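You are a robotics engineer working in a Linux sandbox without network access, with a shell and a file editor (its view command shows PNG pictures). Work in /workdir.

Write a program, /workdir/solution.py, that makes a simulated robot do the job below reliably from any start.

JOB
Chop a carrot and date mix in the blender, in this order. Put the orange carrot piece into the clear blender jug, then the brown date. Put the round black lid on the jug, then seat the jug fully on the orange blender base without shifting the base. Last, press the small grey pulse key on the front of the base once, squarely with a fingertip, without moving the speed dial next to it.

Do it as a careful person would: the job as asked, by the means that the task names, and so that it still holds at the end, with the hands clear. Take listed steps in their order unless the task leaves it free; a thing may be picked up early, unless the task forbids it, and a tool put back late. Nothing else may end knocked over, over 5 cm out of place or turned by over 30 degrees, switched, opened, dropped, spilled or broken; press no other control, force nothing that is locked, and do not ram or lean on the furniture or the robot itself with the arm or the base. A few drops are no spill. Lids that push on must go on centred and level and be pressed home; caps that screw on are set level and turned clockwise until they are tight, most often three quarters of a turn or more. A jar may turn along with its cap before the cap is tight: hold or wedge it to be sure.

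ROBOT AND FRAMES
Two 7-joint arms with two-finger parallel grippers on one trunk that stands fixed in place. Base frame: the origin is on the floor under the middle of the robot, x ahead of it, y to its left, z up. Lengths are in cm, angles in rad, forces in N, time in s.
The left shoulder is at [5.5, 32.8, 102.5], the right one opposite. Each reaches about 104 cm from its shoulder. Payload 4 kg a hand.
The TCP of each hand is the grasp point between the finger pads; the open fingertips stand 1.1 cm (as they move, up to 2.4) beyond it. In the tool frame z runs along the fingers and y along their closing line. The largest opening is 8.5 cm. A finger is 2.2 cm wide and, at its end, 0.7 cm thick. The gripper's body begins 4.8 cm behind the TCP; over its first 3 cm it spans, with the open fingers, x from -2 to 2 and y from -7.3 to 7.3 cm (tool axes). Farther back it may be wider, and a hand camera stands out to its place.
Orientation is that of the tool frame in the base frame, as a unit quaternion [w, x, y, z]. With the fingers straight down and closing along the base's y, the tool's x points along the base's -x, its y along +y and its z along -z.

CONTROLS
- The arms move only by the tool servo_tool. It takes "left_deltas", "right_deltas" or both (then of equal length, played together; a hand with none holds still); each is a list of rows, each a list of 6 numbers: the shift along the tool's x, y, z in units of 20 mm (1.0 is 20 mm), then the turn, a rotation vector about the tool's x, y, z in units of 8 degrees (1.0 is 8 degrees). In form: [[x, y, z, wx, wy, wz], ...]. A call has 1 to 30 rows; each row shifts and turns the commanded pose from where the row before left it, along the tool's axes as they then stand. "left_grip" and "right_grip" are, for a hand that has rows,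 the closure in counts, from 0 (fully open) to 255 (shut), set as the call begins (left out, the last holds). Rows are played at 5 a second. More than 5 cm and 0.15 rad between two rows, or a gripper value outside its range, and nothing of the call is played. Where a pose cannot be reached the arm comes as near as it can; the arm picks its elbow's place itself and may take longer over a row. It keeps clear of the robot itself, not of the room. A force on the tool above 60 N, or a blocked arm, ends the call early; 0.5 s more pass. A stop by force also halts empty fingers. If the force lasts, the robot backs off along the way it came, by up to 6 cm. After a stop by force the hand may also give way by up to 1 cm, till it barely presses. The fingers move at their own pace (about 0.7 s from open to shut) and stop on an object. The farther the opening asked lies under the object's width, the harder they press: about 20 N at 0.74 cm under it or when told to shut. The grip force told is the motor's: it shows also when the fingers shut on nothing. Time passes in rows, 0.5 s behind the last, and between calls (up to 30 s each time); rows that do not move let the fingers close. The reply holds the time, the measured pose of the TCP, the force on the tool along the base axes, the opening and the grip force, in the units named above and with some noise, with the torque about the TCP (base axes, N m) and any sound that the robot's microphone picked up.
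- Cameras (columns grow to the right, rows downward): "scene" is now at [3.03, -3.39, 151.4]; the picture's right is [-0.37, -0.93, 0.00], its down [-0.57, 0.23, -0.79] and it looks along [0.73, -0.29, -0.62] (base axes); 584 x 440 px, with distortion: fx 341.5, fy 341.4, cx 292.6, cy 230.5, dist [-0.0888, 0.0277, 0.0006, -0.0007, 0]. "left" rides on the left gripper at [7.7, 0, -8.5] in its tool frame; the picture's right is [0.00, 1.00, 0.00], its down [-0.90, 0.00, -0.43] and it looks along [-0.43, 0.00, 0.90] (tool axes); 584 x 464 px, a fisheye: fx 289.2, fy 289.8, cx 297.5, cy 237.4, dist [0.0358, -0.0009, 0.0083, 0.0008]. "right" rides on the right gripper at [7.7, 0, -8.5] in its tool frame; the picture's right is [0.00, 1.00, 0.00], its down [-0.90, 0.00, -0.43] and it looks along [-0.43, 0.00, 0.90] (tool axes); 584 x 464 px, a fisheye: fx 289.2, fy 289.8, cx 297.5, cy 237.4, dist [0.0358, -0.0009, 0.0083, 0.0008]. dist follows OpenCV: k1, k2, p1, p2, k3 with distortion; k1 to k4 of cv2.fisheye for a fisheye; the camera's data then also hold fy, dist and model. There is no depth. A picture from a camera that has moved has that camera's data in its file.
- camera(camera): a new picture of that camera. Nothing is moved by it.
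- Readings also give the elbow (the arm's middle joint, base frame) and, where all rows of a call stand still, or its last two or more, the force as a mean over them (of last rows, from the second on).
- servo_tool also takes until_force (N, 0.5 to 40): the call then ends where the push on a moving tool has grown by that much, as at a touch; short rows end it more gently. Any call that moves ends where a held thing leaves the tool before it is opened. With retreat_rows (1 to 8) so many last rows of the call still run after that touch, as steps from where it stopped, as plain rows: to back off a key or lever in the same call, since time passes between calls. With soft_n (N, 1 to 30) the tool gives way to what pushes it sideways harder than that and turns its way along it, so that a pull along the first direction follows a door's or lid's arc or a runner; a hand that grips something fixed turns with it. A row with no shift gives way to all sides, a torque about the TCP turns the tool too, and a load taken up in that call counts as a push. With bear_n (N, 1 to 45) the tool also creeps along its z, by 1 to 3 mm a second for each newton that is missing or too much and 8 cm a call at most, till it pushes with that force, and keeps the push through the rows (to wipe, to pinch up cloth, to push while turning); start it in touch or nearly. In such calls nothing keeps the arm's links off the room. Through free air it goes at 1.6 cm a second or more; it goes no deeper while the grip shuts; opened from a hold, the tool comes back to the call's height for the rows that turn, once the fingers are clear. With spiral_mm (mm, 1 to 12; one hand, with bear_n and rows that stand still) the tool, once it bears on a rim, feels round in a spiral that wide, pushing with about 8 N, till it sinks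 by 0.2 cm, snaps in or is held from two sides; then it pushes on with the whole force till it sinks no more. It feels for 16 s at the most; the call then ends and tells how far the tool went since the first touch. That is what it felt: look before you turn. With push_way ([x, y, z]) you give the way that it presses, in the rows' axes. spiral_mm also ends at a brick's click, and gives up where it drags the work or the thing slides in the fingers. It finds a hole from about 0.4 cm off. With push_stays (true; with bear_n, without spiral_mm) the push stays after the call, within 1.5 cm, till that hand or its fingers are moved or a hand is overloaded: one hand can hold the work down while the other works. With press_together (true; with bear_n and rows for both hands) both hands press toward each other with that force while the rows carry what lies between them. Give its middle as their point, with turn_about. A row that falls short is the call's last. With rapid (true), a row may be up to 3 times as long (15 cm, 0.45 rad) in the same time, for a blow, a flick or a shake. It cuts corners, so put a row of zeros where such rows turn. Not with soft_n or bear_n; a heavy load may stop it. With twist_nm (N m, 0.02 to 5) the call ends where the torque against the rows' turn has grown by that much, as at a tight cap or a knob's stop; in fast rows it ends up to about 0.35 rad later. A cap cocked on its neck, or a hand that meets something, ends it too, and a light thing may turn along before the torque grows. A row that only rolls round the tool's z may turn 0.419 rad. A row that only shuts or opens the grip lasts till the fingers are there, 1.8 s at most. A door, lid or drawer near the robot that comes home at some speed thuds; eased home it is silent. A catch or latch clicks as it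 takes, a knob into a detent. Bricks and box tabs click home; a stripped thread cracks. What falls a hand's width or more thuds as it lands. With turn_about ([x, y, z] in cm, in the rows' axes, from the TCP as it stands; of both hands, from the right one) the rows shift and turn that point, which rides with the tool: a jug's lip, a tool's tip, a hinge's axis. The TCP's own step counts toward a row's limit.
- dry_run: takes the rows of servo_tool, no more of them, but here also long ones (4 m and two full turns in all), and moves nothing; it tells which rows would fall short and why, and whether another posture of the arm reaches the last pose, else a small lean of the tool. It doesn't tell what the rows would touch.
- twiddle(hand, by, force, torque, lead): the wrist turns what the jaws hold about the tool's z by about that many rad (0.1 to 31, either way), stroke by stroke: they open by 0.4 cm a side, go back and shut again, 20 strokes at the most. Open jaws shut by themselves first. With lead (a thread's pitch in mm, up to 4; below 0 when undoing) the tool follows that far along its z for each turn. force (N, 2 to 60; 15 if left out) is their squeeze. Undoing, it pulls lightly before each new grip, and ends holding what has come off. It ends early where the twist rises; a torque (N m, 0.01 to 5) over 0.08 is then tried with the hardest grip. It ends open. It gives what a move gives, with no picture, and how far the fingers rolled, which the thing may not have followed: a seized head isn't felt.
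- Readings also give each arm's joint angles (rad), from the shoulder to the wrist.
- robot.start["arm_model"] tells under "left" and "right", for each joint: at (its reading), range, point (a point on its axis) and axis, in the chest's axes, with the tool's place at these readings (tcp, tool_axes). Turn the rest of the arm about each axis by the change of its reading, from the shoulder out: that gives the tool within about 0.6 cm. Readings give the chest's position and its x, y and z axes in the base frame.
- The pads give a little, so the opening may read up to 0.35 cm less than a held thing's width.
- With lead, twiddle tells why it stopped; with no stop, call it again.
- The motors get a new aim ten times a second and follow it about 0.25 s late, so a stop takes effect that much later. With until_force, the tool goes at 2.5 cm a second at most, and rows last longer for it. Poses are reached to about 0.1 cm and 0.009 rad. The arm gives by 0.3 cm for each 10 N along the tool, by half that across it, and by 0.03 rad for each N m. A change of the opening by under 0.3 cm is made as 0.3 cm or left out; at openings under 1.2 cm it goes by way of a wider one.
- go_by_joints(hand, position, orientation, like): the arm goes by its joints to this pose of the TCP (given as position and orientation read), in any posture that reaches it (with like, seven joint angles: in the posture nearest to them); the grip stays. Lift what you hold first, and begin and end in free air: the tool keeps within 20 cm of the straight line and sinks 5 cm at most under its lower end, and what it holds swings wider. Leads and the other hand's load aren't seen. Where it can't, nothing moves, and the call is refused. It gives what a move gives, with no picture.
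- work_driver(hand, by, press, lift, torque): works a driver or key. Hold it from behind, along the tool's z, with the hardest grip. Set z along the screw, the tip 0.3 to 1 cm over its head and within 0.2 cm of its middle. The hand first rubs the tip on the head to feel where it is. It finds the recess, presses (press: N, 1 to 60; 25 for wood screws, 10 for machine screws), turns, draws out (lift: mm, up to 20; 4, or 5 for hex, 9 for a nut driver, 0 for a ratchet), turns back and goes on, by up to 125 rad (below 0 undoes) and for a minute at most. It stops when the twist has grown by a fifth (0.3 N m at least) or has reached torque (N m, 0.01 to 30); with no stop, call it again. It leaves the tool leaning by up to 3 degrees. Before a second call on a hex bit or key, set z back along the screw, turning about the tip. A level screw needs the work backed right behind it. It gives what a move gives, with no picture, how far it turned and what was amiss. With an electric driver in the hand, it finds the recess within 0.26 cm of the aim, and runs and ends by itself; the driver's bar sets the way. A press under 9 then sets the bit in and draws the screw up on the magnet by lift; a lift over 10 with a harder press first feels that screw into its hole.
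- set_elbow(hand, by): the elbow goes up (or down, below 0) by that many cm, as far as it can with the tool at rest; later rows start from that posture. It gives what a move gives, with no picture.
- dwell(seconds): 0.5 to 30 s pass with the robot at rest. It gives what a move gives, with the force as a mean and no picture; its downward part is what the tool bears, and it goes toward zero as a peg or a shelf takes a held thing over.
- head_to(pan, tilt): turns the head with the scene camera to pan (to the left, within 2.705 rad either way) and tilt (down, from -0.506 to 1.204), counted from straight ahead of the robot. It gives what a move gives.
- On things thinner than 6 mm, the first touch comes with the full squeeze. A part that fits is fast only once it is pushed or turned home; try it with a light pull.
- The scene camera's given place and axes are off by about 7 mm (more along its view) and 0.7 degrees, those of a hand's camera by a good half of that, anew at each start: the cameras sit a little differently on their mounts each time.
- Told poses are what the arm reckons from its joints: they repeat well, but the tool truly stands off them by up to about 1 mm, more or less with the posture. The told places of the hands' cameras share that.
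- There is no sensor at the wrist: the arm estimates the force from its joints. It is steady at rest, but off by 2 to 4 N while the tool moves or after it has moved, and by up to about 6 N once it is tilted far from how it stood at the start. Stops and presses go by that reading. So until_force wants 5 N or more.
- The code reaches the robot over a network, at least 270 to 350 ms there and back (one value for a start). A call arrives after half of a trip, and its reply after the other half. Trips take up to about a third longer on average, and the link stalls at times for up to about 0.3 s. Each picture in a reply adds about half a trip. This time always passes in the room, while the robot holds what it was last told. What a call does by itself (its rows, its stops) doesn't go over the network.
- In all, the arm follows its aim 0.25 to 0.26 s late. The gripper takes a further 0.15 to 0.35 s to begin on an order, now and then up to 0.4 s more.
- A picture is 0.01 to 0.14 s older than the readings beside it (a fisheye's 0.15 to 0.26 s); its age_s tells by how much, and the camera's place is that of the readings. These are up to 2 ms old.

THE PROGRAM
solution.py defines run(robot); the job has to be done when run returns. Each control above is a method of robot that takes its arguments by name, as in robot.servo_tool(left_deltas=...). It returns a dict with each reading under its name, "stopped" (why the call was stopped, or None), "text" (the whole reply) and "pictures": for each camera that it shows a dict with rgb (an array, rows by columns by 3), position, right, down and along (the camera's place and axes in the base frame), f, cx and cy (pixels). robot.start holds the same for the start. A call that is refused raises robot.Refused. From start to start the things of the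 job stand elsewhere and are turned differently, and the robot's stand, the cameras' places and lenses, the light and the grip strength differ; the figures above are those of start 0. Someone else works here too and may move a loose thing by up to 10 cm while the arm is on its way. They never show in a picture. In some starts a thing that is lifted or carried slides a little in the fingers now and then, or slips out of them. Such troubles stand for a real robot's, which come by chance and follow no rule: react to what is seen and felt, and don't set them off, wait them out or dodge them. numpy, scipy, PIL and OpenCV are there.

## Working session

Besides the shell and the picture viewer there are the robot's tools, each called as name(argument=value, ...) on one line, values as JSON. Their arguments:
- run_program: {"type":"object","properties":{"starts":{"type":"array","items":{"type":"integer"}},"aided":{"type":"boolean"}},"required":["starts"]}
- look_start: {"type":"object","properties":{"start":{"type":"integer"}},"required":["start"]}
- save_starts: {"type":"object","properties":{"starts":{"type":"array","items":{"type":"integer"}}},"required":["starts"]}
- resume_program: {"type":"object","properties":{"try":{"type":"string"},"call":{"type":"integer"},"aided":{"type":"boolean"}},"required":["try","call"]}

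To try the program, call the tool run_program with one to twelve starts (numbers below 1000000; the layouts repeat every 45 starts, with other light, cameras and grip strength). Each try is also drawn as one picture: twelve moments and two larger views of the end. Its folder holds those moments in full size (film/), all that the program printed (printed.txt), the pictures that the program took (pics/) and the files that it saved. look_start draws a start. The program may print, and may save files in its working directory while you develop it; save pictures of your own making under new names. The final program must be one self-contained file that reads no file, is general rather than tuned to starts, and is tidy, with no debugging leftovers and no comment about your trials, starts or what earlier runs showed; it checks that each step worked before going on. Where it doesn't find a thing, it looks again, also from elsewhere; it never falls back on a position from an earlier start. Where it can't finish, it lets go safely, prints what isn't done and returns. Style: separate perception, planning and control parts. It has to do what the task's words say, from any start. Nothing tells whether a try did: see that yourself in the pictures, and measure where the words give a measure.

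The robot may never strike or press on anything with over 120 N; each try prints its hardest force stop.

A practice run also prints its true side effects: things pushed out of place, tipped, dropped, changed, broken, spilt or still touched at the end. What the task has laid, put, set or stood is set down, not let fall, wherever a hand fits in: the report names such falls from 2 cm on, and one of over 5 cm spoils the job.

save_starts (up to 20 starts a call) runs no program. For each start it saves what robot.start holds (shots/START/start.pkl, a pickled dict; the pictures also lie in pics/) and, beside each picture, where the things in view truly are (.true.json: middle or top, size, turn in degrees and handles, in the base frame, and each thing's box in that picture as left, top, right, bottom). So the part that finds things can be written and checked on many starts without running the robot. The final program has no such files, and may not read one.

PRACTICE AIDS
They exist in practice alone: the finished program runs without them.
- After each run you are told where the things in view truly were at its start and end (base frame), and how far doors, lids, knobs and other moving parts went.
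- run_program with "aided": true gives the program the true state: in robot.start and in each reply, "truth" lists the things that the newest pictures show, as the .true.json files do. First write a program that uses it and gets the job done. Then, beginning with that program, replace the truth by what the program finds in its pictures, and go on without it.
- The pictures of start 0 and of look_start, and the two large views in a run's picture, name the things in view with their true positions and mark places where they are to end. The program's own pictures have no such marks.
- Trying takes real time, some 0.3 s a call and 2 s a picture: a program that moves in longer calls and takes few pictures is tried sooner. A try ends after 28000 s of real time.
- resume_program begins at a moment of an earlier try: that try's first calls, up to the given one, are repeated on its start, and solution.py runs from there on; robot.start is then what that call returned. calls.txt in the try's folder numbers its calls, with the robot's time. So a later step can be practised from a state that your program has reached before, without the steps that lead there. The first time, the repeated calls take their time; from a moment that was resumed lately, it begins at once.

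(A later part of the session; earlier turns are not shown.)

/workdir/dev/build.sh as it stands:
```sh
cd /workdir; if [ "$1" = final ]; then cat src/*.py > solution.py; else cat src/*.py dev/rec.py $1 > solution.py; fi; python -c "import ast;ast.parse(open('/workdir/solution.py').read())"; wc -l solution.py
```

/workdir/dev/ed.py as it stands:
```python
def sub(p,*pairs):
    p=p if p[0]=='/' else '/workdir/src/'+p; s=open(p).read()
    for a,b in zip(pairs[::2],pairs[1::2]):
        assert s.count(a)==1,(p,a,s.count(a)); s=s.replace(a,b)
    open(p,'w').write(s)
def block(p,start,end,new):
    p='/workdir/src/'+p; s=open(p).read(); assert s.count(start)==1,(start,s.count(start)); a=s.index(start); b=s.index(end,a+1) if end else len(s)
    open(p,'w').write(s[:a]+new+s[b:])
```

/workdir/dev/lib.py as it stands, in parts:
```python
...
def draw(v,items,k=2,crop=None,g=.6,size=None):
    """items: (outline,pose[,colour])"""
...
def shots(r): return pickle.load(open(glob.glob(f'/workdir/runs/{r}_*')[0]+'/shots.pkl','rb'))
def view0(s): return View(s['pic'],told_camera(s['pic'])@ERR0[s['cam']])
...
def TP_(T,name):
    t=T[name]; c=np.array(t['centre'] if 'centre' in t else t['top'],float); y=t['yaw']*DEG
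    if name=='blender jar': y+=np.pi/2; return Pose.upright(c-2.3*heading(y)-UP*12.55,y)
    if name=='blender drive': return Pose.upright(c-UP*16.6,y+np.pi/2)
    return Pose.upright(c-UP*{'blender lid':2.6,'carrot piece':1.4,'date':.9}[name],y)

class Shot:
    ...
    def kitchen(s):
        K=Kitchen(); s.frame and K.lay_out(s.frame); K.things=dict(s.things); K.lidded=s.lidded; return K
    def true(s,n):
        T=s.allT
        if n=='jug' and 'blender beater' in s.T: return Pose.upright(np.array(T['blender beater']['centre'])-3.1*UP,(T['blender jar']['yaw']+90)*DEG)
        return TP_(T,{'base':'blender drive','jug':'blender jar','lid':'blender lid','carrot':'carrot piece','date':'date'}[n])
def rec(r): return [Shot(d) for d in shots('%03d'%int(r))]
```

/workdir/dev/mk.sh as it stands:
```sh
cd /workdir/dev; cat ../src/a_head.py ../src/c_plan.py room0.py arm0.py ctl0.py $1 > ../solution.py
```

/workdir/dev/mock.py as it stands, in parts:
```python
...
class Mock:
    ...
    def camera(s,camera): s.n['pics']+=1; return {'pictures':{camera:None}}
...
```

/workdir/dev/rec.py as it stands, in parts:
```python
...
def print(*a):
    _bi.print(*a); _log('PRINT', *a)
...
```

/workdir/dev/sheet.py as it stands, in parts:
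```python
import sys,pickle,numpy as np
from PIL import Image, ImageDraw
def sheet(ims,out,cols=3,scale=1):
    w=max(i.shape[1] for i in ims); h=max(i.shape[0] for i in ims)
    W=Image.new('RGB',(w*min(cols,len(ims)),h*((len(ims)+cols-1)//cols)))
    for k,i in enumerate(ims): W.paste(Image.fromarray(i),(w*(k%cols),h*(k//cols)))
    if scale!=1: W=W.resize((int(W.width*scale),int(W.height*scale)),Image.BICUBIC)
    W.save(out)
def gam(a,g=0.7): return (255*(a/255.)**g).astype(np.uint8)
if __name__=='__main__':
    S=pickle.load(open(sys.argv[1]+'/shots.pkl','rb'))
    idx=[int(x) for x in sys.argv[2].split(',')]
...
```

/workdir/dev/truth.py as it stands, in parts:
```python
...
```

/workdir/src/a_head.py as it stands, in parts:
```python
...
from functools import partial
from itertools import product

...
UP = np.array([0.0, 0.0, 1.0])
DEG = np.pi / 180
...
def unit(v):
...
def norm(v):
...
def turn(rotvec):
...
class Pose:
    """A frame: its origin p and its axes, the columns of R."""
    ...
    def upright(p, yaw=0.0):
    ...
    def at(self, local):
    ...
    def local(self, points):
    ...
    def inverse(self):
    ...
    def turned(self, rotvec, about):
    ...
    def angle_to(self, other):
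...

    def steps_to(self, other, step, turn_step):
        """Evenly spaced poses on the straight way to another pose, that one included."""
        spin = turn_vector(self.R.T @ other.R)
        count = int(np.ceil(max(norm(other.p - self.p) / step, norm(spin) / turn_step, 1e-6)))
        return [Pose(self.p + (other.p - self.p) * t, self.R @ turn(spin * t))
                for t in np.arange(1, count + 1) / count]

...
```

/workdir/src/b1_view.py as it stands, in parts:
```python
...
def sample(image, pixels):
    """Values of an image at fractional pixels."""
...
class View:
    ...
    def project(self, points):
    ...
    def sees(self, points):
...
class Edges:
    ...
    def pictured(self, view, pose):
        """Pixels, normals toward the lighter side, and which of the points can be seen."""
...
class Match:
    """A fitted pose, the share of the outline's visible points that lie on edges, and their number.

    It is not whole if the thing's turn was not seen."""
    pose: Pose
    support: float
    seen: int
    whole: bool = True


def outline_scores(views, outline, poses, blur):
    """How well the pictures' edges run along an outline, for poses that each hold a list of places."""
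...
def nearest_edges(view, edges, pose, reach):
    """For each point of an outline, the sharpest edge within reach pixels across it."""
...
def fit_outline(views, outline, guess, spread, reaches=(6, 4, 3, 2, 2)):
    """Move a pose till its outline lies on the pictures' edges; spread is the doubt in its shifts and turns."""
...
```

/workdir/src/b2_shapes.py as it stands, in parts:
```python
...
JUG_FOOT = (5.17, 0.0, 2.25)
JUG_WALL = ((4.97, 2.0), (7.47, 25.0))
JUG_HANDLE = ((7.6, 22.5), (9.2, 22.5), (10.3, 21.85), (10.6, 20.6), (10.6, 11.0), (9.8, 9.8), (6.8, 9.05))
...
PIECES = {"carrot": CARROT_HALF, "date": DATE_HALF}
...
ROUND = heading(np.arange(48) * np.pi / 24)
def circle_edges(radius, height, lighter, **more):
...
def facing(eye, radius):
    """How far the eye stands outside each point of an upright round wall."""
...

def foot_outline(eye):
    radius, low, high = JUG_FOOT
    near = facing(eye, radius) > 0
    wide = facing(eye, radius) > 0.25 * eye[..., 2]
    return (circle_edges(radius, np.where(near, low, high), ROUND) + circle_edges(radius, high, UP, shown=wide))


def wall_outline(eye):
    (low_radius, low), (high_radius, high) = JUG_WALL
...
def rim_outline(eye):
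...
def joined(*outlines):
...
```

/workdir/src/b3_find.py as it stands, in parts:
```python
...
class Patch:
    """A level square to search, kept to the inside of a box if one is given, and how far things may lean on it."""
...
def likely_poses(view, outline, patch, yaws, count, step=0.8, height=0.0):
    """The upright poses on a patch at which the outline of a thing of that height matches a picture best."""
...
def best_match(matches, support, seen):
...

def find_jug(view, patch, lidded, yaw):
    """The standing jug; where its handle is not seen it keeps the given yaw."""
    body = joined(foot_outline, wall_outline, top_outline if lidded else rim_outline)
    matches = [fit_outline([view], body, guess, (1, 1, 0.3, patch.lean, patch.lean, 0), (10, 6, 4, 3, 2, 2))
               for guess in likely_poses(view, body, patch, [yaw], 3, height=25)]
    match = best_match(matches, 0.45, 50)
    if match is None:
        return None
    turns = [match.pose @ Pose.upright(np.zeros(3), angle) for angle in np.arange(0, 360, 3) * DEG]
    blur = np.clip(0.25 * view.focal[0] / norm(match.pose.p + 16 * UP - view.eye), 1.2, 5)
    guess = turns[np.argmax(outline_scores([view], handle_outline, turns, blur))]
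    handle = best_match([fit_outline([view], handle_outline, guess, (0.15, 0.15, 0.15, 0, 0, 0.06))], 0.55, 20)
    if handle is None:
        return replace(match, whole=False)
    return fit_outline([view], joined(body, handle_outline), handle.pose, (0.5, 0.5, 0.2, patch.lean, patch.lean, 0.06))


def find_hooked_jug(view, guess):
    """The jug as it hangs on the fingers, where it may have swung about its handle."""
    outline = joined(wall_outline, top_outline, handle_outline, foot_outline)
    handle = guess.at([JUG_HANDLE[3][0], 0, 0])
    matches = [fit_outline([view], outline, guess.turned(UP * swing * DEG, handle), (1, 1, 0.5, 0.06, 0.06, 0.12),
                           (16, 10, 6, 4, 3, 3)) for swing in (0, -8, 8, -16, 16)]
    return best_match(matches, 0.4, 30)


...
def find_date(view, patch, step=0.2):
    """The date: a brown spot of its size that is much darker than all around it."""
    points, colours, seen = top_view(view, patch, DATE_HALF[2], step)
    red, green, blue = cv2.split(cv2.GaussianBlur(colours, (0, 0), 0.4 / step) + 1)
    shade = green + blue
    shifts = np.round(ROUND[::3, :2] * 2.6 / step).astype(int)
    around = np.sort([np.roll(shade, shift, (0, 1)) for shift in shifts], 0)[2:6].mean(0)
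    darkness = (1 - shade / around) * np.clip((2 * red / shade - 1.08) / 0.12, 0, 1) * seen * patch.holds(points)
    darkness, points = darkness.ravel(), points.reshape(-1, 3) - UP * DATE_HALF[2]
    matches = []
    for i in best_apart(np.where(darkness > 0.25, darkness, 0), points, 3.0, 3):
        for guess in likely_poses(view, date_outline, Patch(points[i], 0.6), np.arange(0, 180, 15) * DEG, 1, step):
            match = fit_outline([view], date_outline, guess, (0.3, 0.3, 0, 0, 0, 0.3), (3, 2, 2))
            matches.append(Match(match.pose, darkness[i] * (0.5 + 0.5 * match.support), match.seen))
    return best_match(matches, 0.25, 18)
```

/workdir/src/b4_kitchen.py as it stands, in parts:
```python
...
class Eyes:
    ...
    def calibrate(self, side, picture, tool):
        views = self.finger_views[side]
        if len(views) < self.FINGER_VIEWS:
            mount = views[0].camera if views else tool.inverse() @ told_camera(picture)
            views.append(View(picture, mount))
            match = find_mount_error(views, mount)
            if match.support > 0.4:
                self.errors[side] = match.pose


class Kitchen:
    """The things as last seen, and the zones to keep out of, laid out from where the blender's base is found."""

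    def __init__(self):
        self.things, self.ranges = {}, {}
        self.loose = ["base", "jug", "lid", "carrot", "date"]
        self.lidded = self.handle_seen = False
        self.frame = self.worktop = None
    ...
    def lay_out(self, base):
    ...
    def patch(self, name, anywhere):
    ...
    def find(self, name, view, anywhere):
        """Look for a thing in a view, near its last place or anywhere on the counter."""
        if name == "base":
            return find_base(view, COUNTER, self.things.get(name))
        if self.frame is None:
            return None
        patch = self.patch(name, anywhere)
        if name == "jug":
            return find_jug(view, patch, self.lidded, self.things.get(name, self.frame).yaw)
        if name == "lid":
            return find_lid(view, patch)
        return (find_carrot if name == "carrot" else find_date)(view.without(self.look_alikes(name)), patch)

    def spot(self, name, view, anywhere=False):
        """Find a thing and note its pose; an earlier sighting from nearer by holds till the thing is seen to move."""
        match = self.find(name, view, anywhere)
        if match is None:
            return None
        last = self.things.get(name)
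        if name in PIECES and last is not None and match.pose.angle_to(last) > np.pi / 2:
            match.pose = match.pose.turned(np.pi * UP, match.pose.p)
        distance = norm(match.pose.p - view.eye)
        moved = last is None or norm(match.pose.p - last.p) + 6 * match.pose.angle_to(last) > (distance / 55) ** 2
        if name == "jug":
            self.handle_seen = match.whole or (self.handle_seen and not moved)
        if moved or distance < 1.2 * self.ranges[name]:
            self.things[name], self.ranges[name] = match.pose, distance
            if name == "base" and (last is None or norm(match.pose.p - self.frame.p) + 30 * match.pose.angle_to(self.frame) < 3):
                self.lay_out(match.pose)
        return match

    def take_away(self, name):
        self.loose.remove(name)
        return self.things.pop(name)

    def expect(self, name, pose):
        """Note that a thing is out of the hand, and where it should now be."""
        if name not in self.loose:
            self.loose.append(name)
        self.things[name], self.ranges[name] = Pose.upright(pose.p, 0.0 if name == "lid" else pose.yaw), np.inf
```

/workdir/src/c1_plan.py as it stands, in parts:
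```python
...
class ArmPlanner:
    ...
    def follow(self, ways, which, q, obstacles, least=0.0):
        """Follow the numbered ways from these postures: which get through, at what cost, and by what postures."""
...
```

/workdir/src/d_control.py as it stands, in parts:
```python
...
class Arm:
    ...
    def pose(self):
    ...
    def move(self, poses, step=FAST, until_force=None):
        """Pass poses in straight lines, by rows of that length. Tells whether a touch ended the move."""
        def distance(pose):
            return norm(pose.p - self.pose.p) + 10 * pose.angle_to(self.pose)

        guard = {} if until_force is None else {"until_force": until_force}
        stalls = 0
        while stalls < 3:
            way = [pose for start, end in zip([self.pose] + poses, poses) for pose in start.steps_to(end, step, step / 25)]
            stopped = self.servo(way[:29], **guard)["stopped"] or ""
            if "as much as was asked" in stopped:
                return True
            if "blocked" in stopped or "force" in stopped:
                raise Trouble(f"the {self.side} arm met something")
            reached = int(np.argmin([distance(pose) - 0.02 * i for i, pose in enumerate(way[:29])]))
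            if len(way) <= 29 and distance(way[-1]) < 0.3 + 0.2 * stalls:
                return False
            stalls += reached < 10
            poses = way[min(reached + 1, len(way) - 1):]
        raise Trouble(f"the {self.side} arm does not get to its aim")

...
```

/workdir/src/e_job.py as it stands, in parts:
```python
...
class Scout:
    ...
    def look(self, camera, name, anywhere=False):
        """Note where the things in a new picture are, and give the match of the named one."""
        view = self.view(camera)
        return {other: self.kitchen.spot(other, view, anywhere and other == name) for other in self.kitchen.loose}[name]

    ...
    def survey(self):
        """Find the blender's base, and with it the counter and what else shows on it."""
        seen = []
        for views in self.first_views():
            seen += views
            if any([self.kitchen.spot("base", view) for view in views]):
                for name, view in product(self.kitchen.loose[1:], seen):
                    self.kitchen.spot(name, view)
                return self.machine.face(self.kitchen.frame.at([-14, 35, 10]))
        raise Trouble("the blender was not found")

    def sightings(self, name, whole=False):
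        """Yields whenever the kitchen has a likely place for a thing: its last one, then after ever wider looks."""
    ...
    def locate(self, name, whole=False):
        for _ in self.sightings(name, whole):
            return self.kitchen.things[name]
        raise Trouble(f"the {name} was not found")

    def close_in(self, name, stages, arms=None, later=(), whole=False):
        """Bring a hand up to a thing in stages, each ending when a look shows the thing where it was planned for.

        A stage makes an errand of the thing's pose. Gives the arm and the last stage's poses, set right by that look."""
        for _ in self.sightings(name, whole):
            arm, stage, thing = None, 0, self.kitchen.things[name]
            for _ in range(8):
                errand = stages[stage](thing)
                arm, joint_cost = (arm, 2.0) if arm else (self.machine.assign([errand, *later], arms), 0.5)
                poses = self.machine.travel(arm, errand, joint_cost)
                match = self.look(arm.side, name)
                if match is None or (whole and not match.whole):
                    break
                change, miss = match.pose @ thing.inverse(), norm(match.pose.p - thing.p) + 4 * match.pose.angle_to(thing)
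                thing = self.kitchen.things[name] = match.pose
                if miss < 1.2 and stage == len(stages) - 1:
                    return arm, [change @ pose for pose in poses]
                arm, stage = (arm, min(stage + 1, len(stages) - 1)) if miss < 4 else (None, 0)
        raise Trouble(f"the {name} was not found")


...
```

View /workdir/pics/s.png

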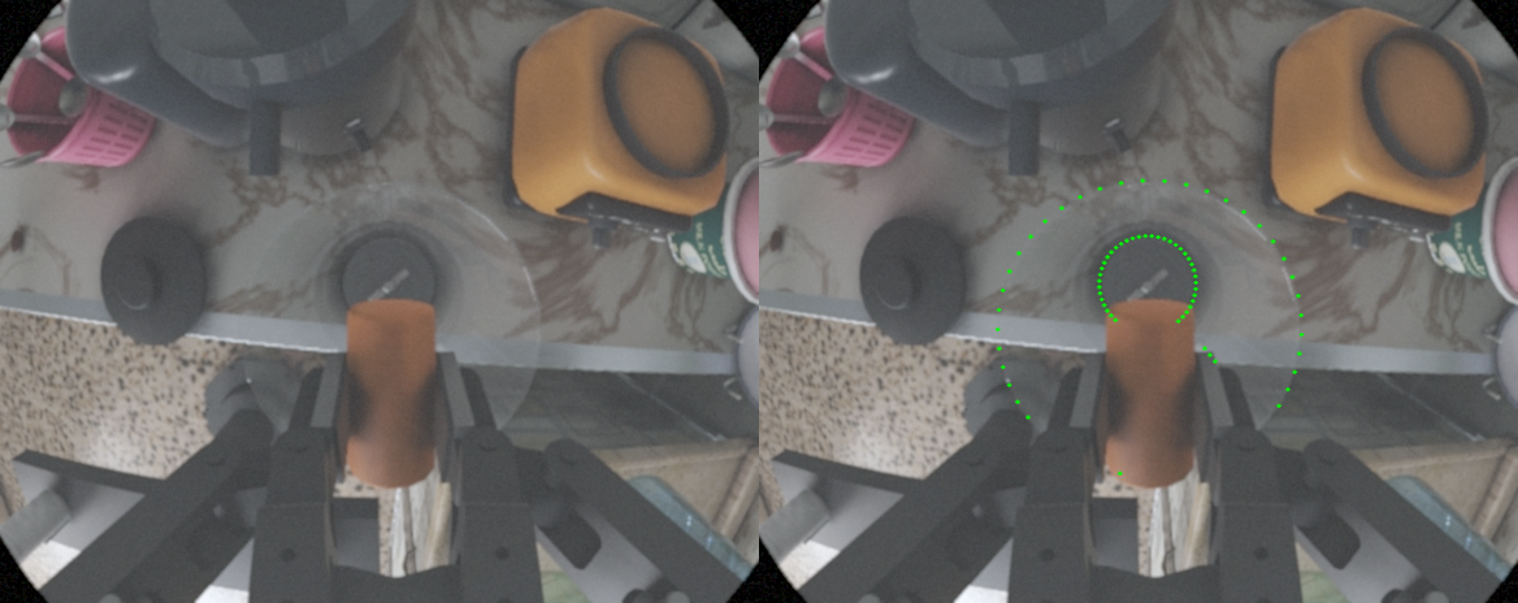

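```bash
cd /workdir/dev
cat > t2.py <<'E'
from lib import *
S=rec(17); parts=dict(foot=foot_outline,wall=wall_outline,rim=rim_outline,handle=handle_outline)
def stats(v,P):
    o=''
    for n,f in parts.items():
        e=f(P.local(v.eye)); px,nr,seen=e.pictured(v,P); hit,_,w,seen=nearest_edges(v,e,P,2); on=(np.abs(((hit-px)*nr).sum(-1))<1)&(w>0)
        o+=' %s %2d %.2f/%.2f'%(n[0],seen.sum(),(on*w).sum()/max(seen.sum(),1),on.sum()/max(seen.sum(),1))
    a=[]
    for radii,h in(((1.5,3,4.2),2.2),((7.5,9),0)):
        p=P.at(np.vstack([ROUND*r+h*UP for r in radii])); x=sample(v.channels,v.project(p))[v.sees(p),0]; a.append(np.median(x) if len(x) else np.nan)
    return o+' dark %.2f'%(a[0]/a[1])
body=joined(foot_outline,wall_outline,rim_outline)
for i in (0,1,2,3,4,5,6,8,9,11,13,15,17,19,21,24,26,28,30,32,34,36,37):
    s=S[i]; v=s.view; T=S[8].true('jug'); K=S[8].kitchen
    m=fit_outline([v],body,T,(1,1,.3,0,0,0),(4,3,2,2))
    if m.seen: print(i,s.cam[0],'T %.2f'%m.support,stats(v,m.pose),m.pose.p-T.p)
    ms=[fit_outline([v],body,g,(1,1,.3,0,0,0),(10,6,4,3,2,2)) for g in likely_poses(v,body,K.patch('jug',True),[0.],4,height=25)]
    for m in ms:
        if norm(m.pose.p-T.p)>4.5 and m.support>.33 and m.seen>30: print(i,s.cam[0],'  F %.2f'%m.support,stats(v,m.pose),K.frame.local(m.pose.p).round())
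E
python t2.py
```

```text
0 s T 0.20  f 61 0.23/0.30 w 12 0.18/0.25 r  9 0.00/0.00 h  6 0.00/0.00 dark 0.77 [-0.34 -0.08 -0.  ]
1 r T 0.71  f 49 0.76/0.78 w 11 0.51/0.55 r  0 0.00/0.00 h 34 0.91/0.91 dark 0.73 [-0.13 -0.03 -0.16]
1 r   F 0.40  f 69 0.35/0.38 w  8 0.75/0.75 r  0 0.00/0.00 h  5 0.00/0.00 dark 1.15 [-11. 105.   0.]
1 r   F 0.36  f 56 0.36/0.38 w  2 0.30/0.50 r  0 0.00/0.00 h  0 0.00/0.00 dark 1.18 [-10. 103.   0.]
2 l   F 0.35  f 43 0.35/0.44 w 12 0.34/0.58 r  0 0.00/0.00 h  0 0.00/0.00 dark 0.91 [-21.  71.   0.]
3 s T 0.24  f 68 0.19/0.24 w 24 0.44/0.50 r 17 0.16/0.24 h 48 0.05/0.08 dark 0.81 [ 0.68 -0.18  0.04]
4 r T 0.55  f 64 0.62/0.64 w 24 0.25/0.29 r 28 0.65/0.68 h 48 0.91/0.92 dark 0.80 [-0.08  0.09 -0.04]
4 r   F 0.38  f 68 0.30/0.35 w 24 0.35/0.38 r 26 0.65/0.65 h 48 0.22/0.29 dark 0.91 [-10. -13.   0.]
6 r T 0.35  f 38 0.17/0.32 w  0 0.00/0.00 r 35 0.56/0.60 h  8 0.25/0.25 dark 0.68 [-0.03  0.12 -0.01]
6 r   F 0.44  f 40 0.41/0.45 w  4 0.75/0.75 r  0 0.00/0.00 h  0 0.00/0.00 dark 1.18 [-3. 60. -0.]
8 r T 0.33  f 38 0.15/0.21 w  0 0.00/0.00 r 34 0.53/0.59 h  3 0.00/0.00 dark 0.68 [-0.15  0.04 -0.09]
9 l T 0.61  f 51 0.68/0.78 w 24 0.45/0.46 r 32 0.63/0.66 h 48 0.88/0.88 dark 0.81 [ 0.04 -0.07  0.08]
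11 l T 0.72  f 60 0.83/0.87 w 24 0.44/0.50 r  0 0.00/0.00 h 33 0.31/0.33 dark 0.75 [ 0.04 -0.06 -0.05]
11 l   F 0.35  f 65 0.34/0.35 w 20 0.39/0.40 r  0 0.00/0.00 h 31 0.12/0.19 dark 1.42 [-4. 60. -0.]
11 l   F 0.33  f 67 0.33/0.36 w  8 0.38/0.38 r  0 0.00/0.00 h  0 0.00/0.00 dark 1.28 [ 7. 15. -0.]
13 l T 0.81  f 66 0.86/0.86 w  8 0.38/0.38 r  0 0.00/0.00 h  0 0.00/0.00 dark 0.75 [ 0.07 -0.26 -0.08]
15 l   F 0.35  f 61 0.36/0.46 w  5 0.17/0.40 r  0 0.00/0.00 h  0 0.00/0.00 dark 0.58 [ 6. 52. -0.]
17 r T 0.32  f 39 0.10/0.15 w  0 0.00/0.00 r 35 0.56/0.63 h  3 0.33/0.33 dark 0.68 [-0.02  0.08 -0.01]
19 r T 0.30  f 38 0.14/0.21 w  0 0.00/0.00 r 35 0.47/0.54 h  2 0.50/0.50 dark 0.67 [-0.05  0.08 -0.  ]
21 r T 0.36  f 37 0.13/0.19 w  0 0.00/0.00 r 36 0.59/0.64 h  2 0.00/0.00 dark 0.68 [-0.07  0.1  -0.05]
21 r   F 0.41  f 46 0.44/0.54 w  3 0.00/0.00 r  0 0.00/0.00 h  0 0.00/0.00 dark 1.02 [-24.  74.   0.]
24 l T 0.79  f 51 0.89/0.90 w  8 0.12/0.12 r  0 0.00/0.00 h  0 0.00/0.00 dark 1.05 [ 0.11 -0.72  0.06]
24 l   F 0.37  f 71 0.38/0.42 w 16 0.29/0.31 r  0 0.00/0.00 h 41 0.25/0.29 dark 0.72 [-1.  6.  0.]
28 s T 0.24  f 67 0.13/0.16 w 24 0.42/0.50 r 25 0.39/0.40 h 48 0.03/0.04 dark 0.81 [ 0.56 -0.21  0.14]
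30 l T 0.64  f 64 0.87/0.89 w 24 0.31/0.33 r 28 0.42/0.43 h 47 0.96/0.96 dark 0.79 [-0.04  0.16  0.12]
30 l   F 0.34  f 34 0.38/0.47 w  6 0.12/0.17 r  0 0.00/0.00 h  0 0.00/0.00 dark 1.27 [13. 57. -0.]
32 l T 0.57  f 67 0.80/0.81 w 21 0.17/0.19 r 15 0.10/0.13 h 33 0.61/0.61 dark 0.85 [ 0.15 -0.34 -0.29]
34 l T 0.72  f 34 0.88/0.88 w  9 0.11/0.11 r  0 0.00/0.00 h  5 1.00/1.00 dark 0.82 [0.03 0.01 0.04]
34 l   F 0.41  f 44 0.43/0.43 w 12 0.33/0.33 r  0 0.00/0.00 h 30 0.08/0.20 dark 0.69 [-4. 10. -0.]
34 l   F 0.35  f 65 0.39/0.42 w 19 0.37/0.37 r 21 0.24/0.29 h  7 0.00/0.00 dark 1.50 [-3. 63. -0.]
36 r T 0.30  f 38 0.15/0.26 w  0 0.00/0.00 r 39 0.46/0.49 h 10 0.30/0.30 dark 0.71 [-0.01  0.16  0.01]
36 r   F 0.50  f 38 0.44/0.53 w  4 1.00/1.00 r  0 0.00/0.00 h  0 0.00/0.00 dark 1.23 [-3. 60.  0.]
37 l T 0.80  f 10 0.80/0.80 w  0 0.00/0.00 r  0 0.00/0.00 h  0 0.00/0.00 dark 0.95 [ 0.19  0.07 -0.02]
37 l   F 0.38  f 67 0.37/0.40 w 24 0.54/0.54 r  9 0.06/0.22 h 48 0.13/0.17 dark 1.26 [-4. 64. -0.]
37 l   F 0.46  f 69 0.56/0.67 w 21 0.20/0.29 r  0 0.00/0.00 h 47 0.16/0.19 dark 0.86 [13. 36. -0.]
37 l   F 0.34  f 70 0.31/0.33 w 18 0.43/0.50 r  0 0.00/0.00 h 38 0.05/0.08 dark 0.69 [10. 33.  0.]
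```

```bash
cd /workdir/dev && python - <<'E'
from ed import *
sub('b2_shapes.py','''    wide = facing(eye, radius) > 0.25 * eye[..., 2]
    return (circle_edges(radius, np.where(near, low, high), ROUND) + circle_edges(radius, high, UP, shown=wide))
''','''    wide = facing(eye, radius) > 0.25 * eye[..., 2]
    floor = (norm(eye[..., :2]) < 0.4 * eye[..., 2]) & (facing(eye, radius) < 0.15 * eye[..., 2])
    return (circle_edges(np.where(floor, JUG_FLOOR_RADIUS, radius)[..., None], np.where(near & ~floor, low, high), ROUND)
            + circle_edges(radius, high, UP, shown=wide))
''','JUG_WALL = ','JUG_FLOOR_RADIUS = 4.78\nJUG_WALL = ','''def foot_outline(eye):
''','''def foot_outline(eye):
    """From above, the foot's own edge is lost in its shadow, and the edge of the floor inside shows instead."""
''')
sub('b1_view.py','''    whole: bool = True
''','''    whole: bool = True
    sure: bool = True
''','''It is not whole if the thing's turn was not seen."""''','''It is not whole if the thing's turn was not seen, and not sure if something else might look as much like it."""''')
block('b3_find.py','def find_jug(','def find_hooked_jug','''def find_jug(view, patch, lidded, last=None):
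    """The standing jug; where its handle is not seen it keeps its last turn."""
    body = joined(foot_outline, wall_outline, top_outline if lidded else rim_outline)
    guesses = likely_poses(view, body, patch, [last.yaw if last else 0.0], 3, height=25) + ([last] if last else [])
    matches = [fit_outline([view], body, guess, (1, 1, 0.3, patch.lean, patch.lean, 0), (10, 6, 4, 3, 2, 2))
               for guess in guesses]
    match = best_match(matches, 0.4, 50)
    if match is None:
        return None
    turns = [match.pose @ Pose.upright(np.zeros(3), angle) for angle in np.arange(0, 360, 3) * DEG]
    blur = np.clip(0.25 * view.focal[0] / norm(match.pose.p + 16 * UP - view.eye), 1.2, 5)
    guess = turns[np.argmax(outline_scores([view], handle_outline, turns, blur))]
    handle = best_match([fit_outline([view], handle_outline, guess, (0.2, 0.2, 0.2, 0, 0, 0.06))], 0.65, 24)
    if handle is None:
        return replace(match, whole=False, sure=match.support > 0.62 and match.seen > 75)
    return fit_outline([view], joined(body, handle_outline), handle.pose, (0.5, 0.5, 0.2, patch.lean, patch.lean, 0.06))


''')
sub('b3_find.py','''            matches.append(Match(match.pose, darkness[i] * (0.5 + 0.5 * match.support), match.seen))
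''','''            score = darkness[i] * (0.5 + 0.5 * match.support)
            matches.append(Match(match.pose, score, match.seen, sure=score > 0.4))
''')
block('b4_kitchen.py','    def spot(','    def take_away','''    def spot(self, name, view, anywhere=False, wanted=True):
        """Find a thing and note its pose; an earlier sighting from nearer by holds till the thing is seen to move.

        An unsure match at a new place only counts for a piece that is wanted, since a closer look will follow."""
        match = self.find(name, view, anywhere)
        if match is None:
            return None
        last = self.things.get(name)
        if name in PIECES and last is not None and match.pose.angle_to(last) > np.pi / 2:
            match.pose = match.pose.turned(np.pi * UP, match.pose.p)
        distance = norm(match.pose.p - view.eye)
        moved = last is None or match.pose.gap_to(last, 4) > 0.6 + (max(distance, self.ranges[name]) / 60) ** 2
        if moved and not (match.sure or (wanted and name in PIECES)):
            return None
        if name == "jug":
            self.handle_seen = match.whole or (self.handle_seen and not moved)
        if moved or distance < 1.2 * self.ranges[name]:
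            if name == "base" and (last is None or (not moved and last.gap_to(self.frame, 30) < 1)):
                self.lay_out(match.pose)
            self.things[name], self.ranges[name] = match.pose, distance
        return match

''')
sub('b4_kitchen.py','self.things.get(name, self.frame).yaw','self.things.get(name)','else pose.yaw), np.inf','else pose.yaw), 80.0','''                self.errors[side] = match.pose
''','''                self.errors[side] = match.pose

    def align_head(self, sightings):
        """Turn the head's camera so that it sees things where the hands' cameras saw them at the same time."""
        turns = [np.cross(unit(view.camera.local(match.pose.p)), unit(view.camera.local(near.pose.p)))
                 for (name, view, match), (same, hand_view, near) in product(sightings, repeat=2)
                 if name == same and hand_view.fisheye and not view.fisheye and norm(match.pose.p - near.pose.p) < 6]
        if turns:
            self.errors["scene"] = Pose(np.zeros(3), turn(np.median(turns, 0)))
''','last.gap_to(self.frame, 30) < 1','norm((last.p - self.frame.p)[:2]) < 0.1')
sub('a_head.py','''    def steps_to(''','''    def gap_to(self, other, lever):
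        """The distance to another pose, with the turn between them counted at a lever's length."""
        return norm(other.p - self.p) + lever * self.angle_to(other)

    def steps_to(''')
sub('d_control.py','''        def distance(pose):
            return norm(pose.p - self.pose.p) + 10 * pose.angle_to(self.pose)

''','','[distance(pose) - 0.02','[self.pose.gap_to(pose, 10) - 0.02','distance(way[-1]) < 0.3','self.pose.gap_to(way[-1], 10) < 0.35')
sub('e_job.py','anywhere and other == name) for other in self.kitchen.loose}[name]','''anywhere and other == name, other == name)
                for other in self.kitchen.loose}[name]''','''                for name, view in product(self.kitchen.loose[1:], seen):
                    self.kitchen.spot(name, view)
''','''                sightings = [(name, view, self.kitchen.spot(name, view, wanted=False))
                             for name, view in product(self.kitchen.loose, seen[::-1])]
                self.eyes.align_head([sighting for sighting in sightings if sighting[2]])
''','''                change, miss = match.pose @ thing.inverse(), norm(match.pose.p - thing.p) + 4 * match.pose.angle_to(thing)''','''                change, miss = match.pose @ thing.inverse(), match.pose.gap_to(thing, 4)''',
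'''        for _ in self.sightings(name, whole):
            arm, stage''','''        for _ in islice(self.sightings(name, whole), 3):
            arm, stage''')
sub('a_head.py','import product','import islice, product')
E
cat > t1.py <<'E'
from lib import *
import lib
S=rec(17)
for r in(4.6,4.7,4.78,4.85,4.95):
  lib.JUG_FLOOR_RADIUS=r
  for i in (6,8,17,36):
    s=S[i]; T=S[8].true('jug'); m=find_jug(s.view,Patch(T.p,14),False); print(r,m and (round(m.support,2),m.pose.p-T.p),end='')
  print()
E
python t1.py | sed 's/np.float64//g; s/array//g'; sh build.sh
```

```text
4.6 None4.6 None4.6 None4.6 None
4.7 None4.7 None4.7 None4.7 None
4.78 None4.78 None4.78 None4.78 None
4.85 None4.85 None4.85 None4.85 None
4.95 None4.95 None4.95 None4.95 None
1890 solution.py
```

```bash
cd /workdir/dev && cat > t1.py <<'E'
from lib import *
S=rec(17); s=S[8]; v=s.view; T=s.true('jug')
A=shots('007'); a=[x for x in A if x['tag']=='over jug'][0]; v2=view0(a); T2=TP_(a['T'],'blender jar')
ims=[]
for v,T in((v,T),(v2,T2)):
    e=foot_outline(T.local(v.eye)); px,n,seen=e.pictured(v,T); st_=np.arange(-8,9)
    print(T.local(v.eye),np.median(sample(v.channels,px[seen][:,None]+st_[:,None]*n[seen][:,None])[...,0],0).round(1))
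    e=rim_outline(T.local(v.eye)); px,n,seen=e.pictured(v,T); x=sample(v.channels,px[seen][:,None]+st_[:,None]*n[seen][:,None])[...,0]; print(np.median(x-x[:,:1],0).round(1))
    im=draw(v,[(foot_outline,T)],crop=25,size=400,g=1); ims.append(np.clip((im-15.)*4,0,255).astype(np.uint8))
sheet(ims,'../pics/s.png')
E
python t1.py
```

```text
[-3.82  2.92 42.01] [44.3 44.6 44.5 44.7 44.3 44.7 44.8 44.6 43.3 39.9 38.1 38.1 39.1 40.7 42.1 44.2 46.4]
[ 0.   0.3  0.4 -0.3 -0.4 -0.6 -0.1 -0.   2.5  5.   7.6  9.2 10.1  9.9 10.1  9.2  9.6]
[-4.51  4.31 41.15] [43.8 43.7 43.5 43.7 43.5 43.5 43.1 42.8 43.1 44.1 42.9 39.5 38.  39.5 42.  45.7 46.3]
[ 0.  -0.  -0.3 -0.3 -0.5 -0.5 -0.6 -0.3  0.4  3.7  5.4 10.4 10.3  7.9  5.5  6.1  8.1]
```

View /workdir/pics/s.png

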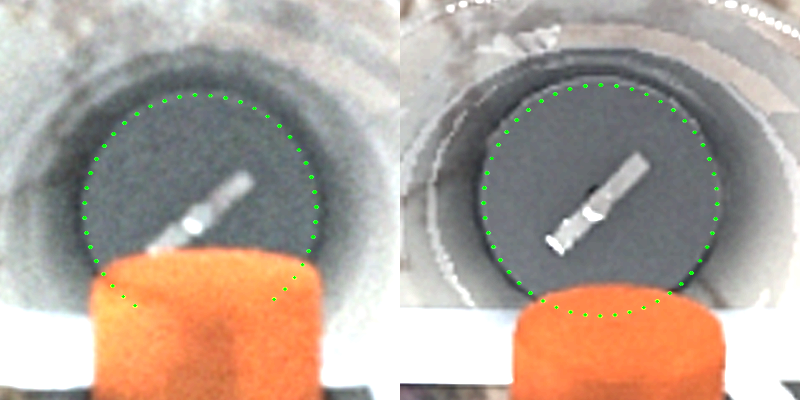

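```bash
cd /workdir && wc -l src/*.py && ls dev runs 2>/dev/null | head -80
```

```text
# notes (dev only)
Room frame: origin drive xy, x toward wall, y left. th = room yaw in base frame = jar yaw-135 = drive yaw+90.
robot at (-76..-85, 54..67); th ~0+-7 (most), ~+45 (layouts 2,6,15,27,32,35,36), ~-41 (26,42)
counter z 84.9. carrot (-21.3,67.6) 3x3x5.5 along y; date varies (-26..-2, 55..79) 3.8x1.9x1.8; lid (-19,43)(up to y 53) d16 h5.2 knob z89.1
jar axis (-19,21) mouth d14 z109.9, handle dir -135deg r10.6 z100.7; drive z101.5 d11.6, base 19.6x19.8 top 102.9
key (-10.5,-4,96.4) face -10.9, travel .4; dial (-11.1,2.2,95.7) face -11.9
juicer (0.9,33.3) 23x27.4 top 120.9; basket (0,58) d14 top 98 spoons 103; bottles (-50.5,-17) d18.4 top128, (-71.5,-6) d25.6 top134
shots/0..44,47,71,90,116 saved (start.pkl + truth)
  281 src/a_head.py
  215 src/b1_view.py
  129 src/b2_shapes.py
  177 src/b3_find.py
  146 src/b4_kitchen.py
  184 src/c1_plan.py
  187 src/c2_errands.py
  164 src/d_control.py
  317 src/e_job.py
 1800 total
dev:
arm0.py
base.py
build.sh
c_plan_old.py
cam.py
ctl0.py
e1.py
e2.py
e3.py
e4.py
e5.py
e6.py
e7.py
e8.py
ed.py
feas.py
grip.pkl
learn_grip.py
learn_shape.py
lg.sh
lib.py
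mk.sh
mock.py
mock_more.py
o0.txt
o1.txt
rec.py
room0.py
sheet.py
t1.py
t2.py
t3.py
t4.py
t5.py
t6.py
truth.py

runs:
002_start1
005_start0
006_start0
007_start0
008_start0
009_start0
010_start0
011_start0
012_start0
013_start0
014_start0
015_start0
016_start0
017_start1
```

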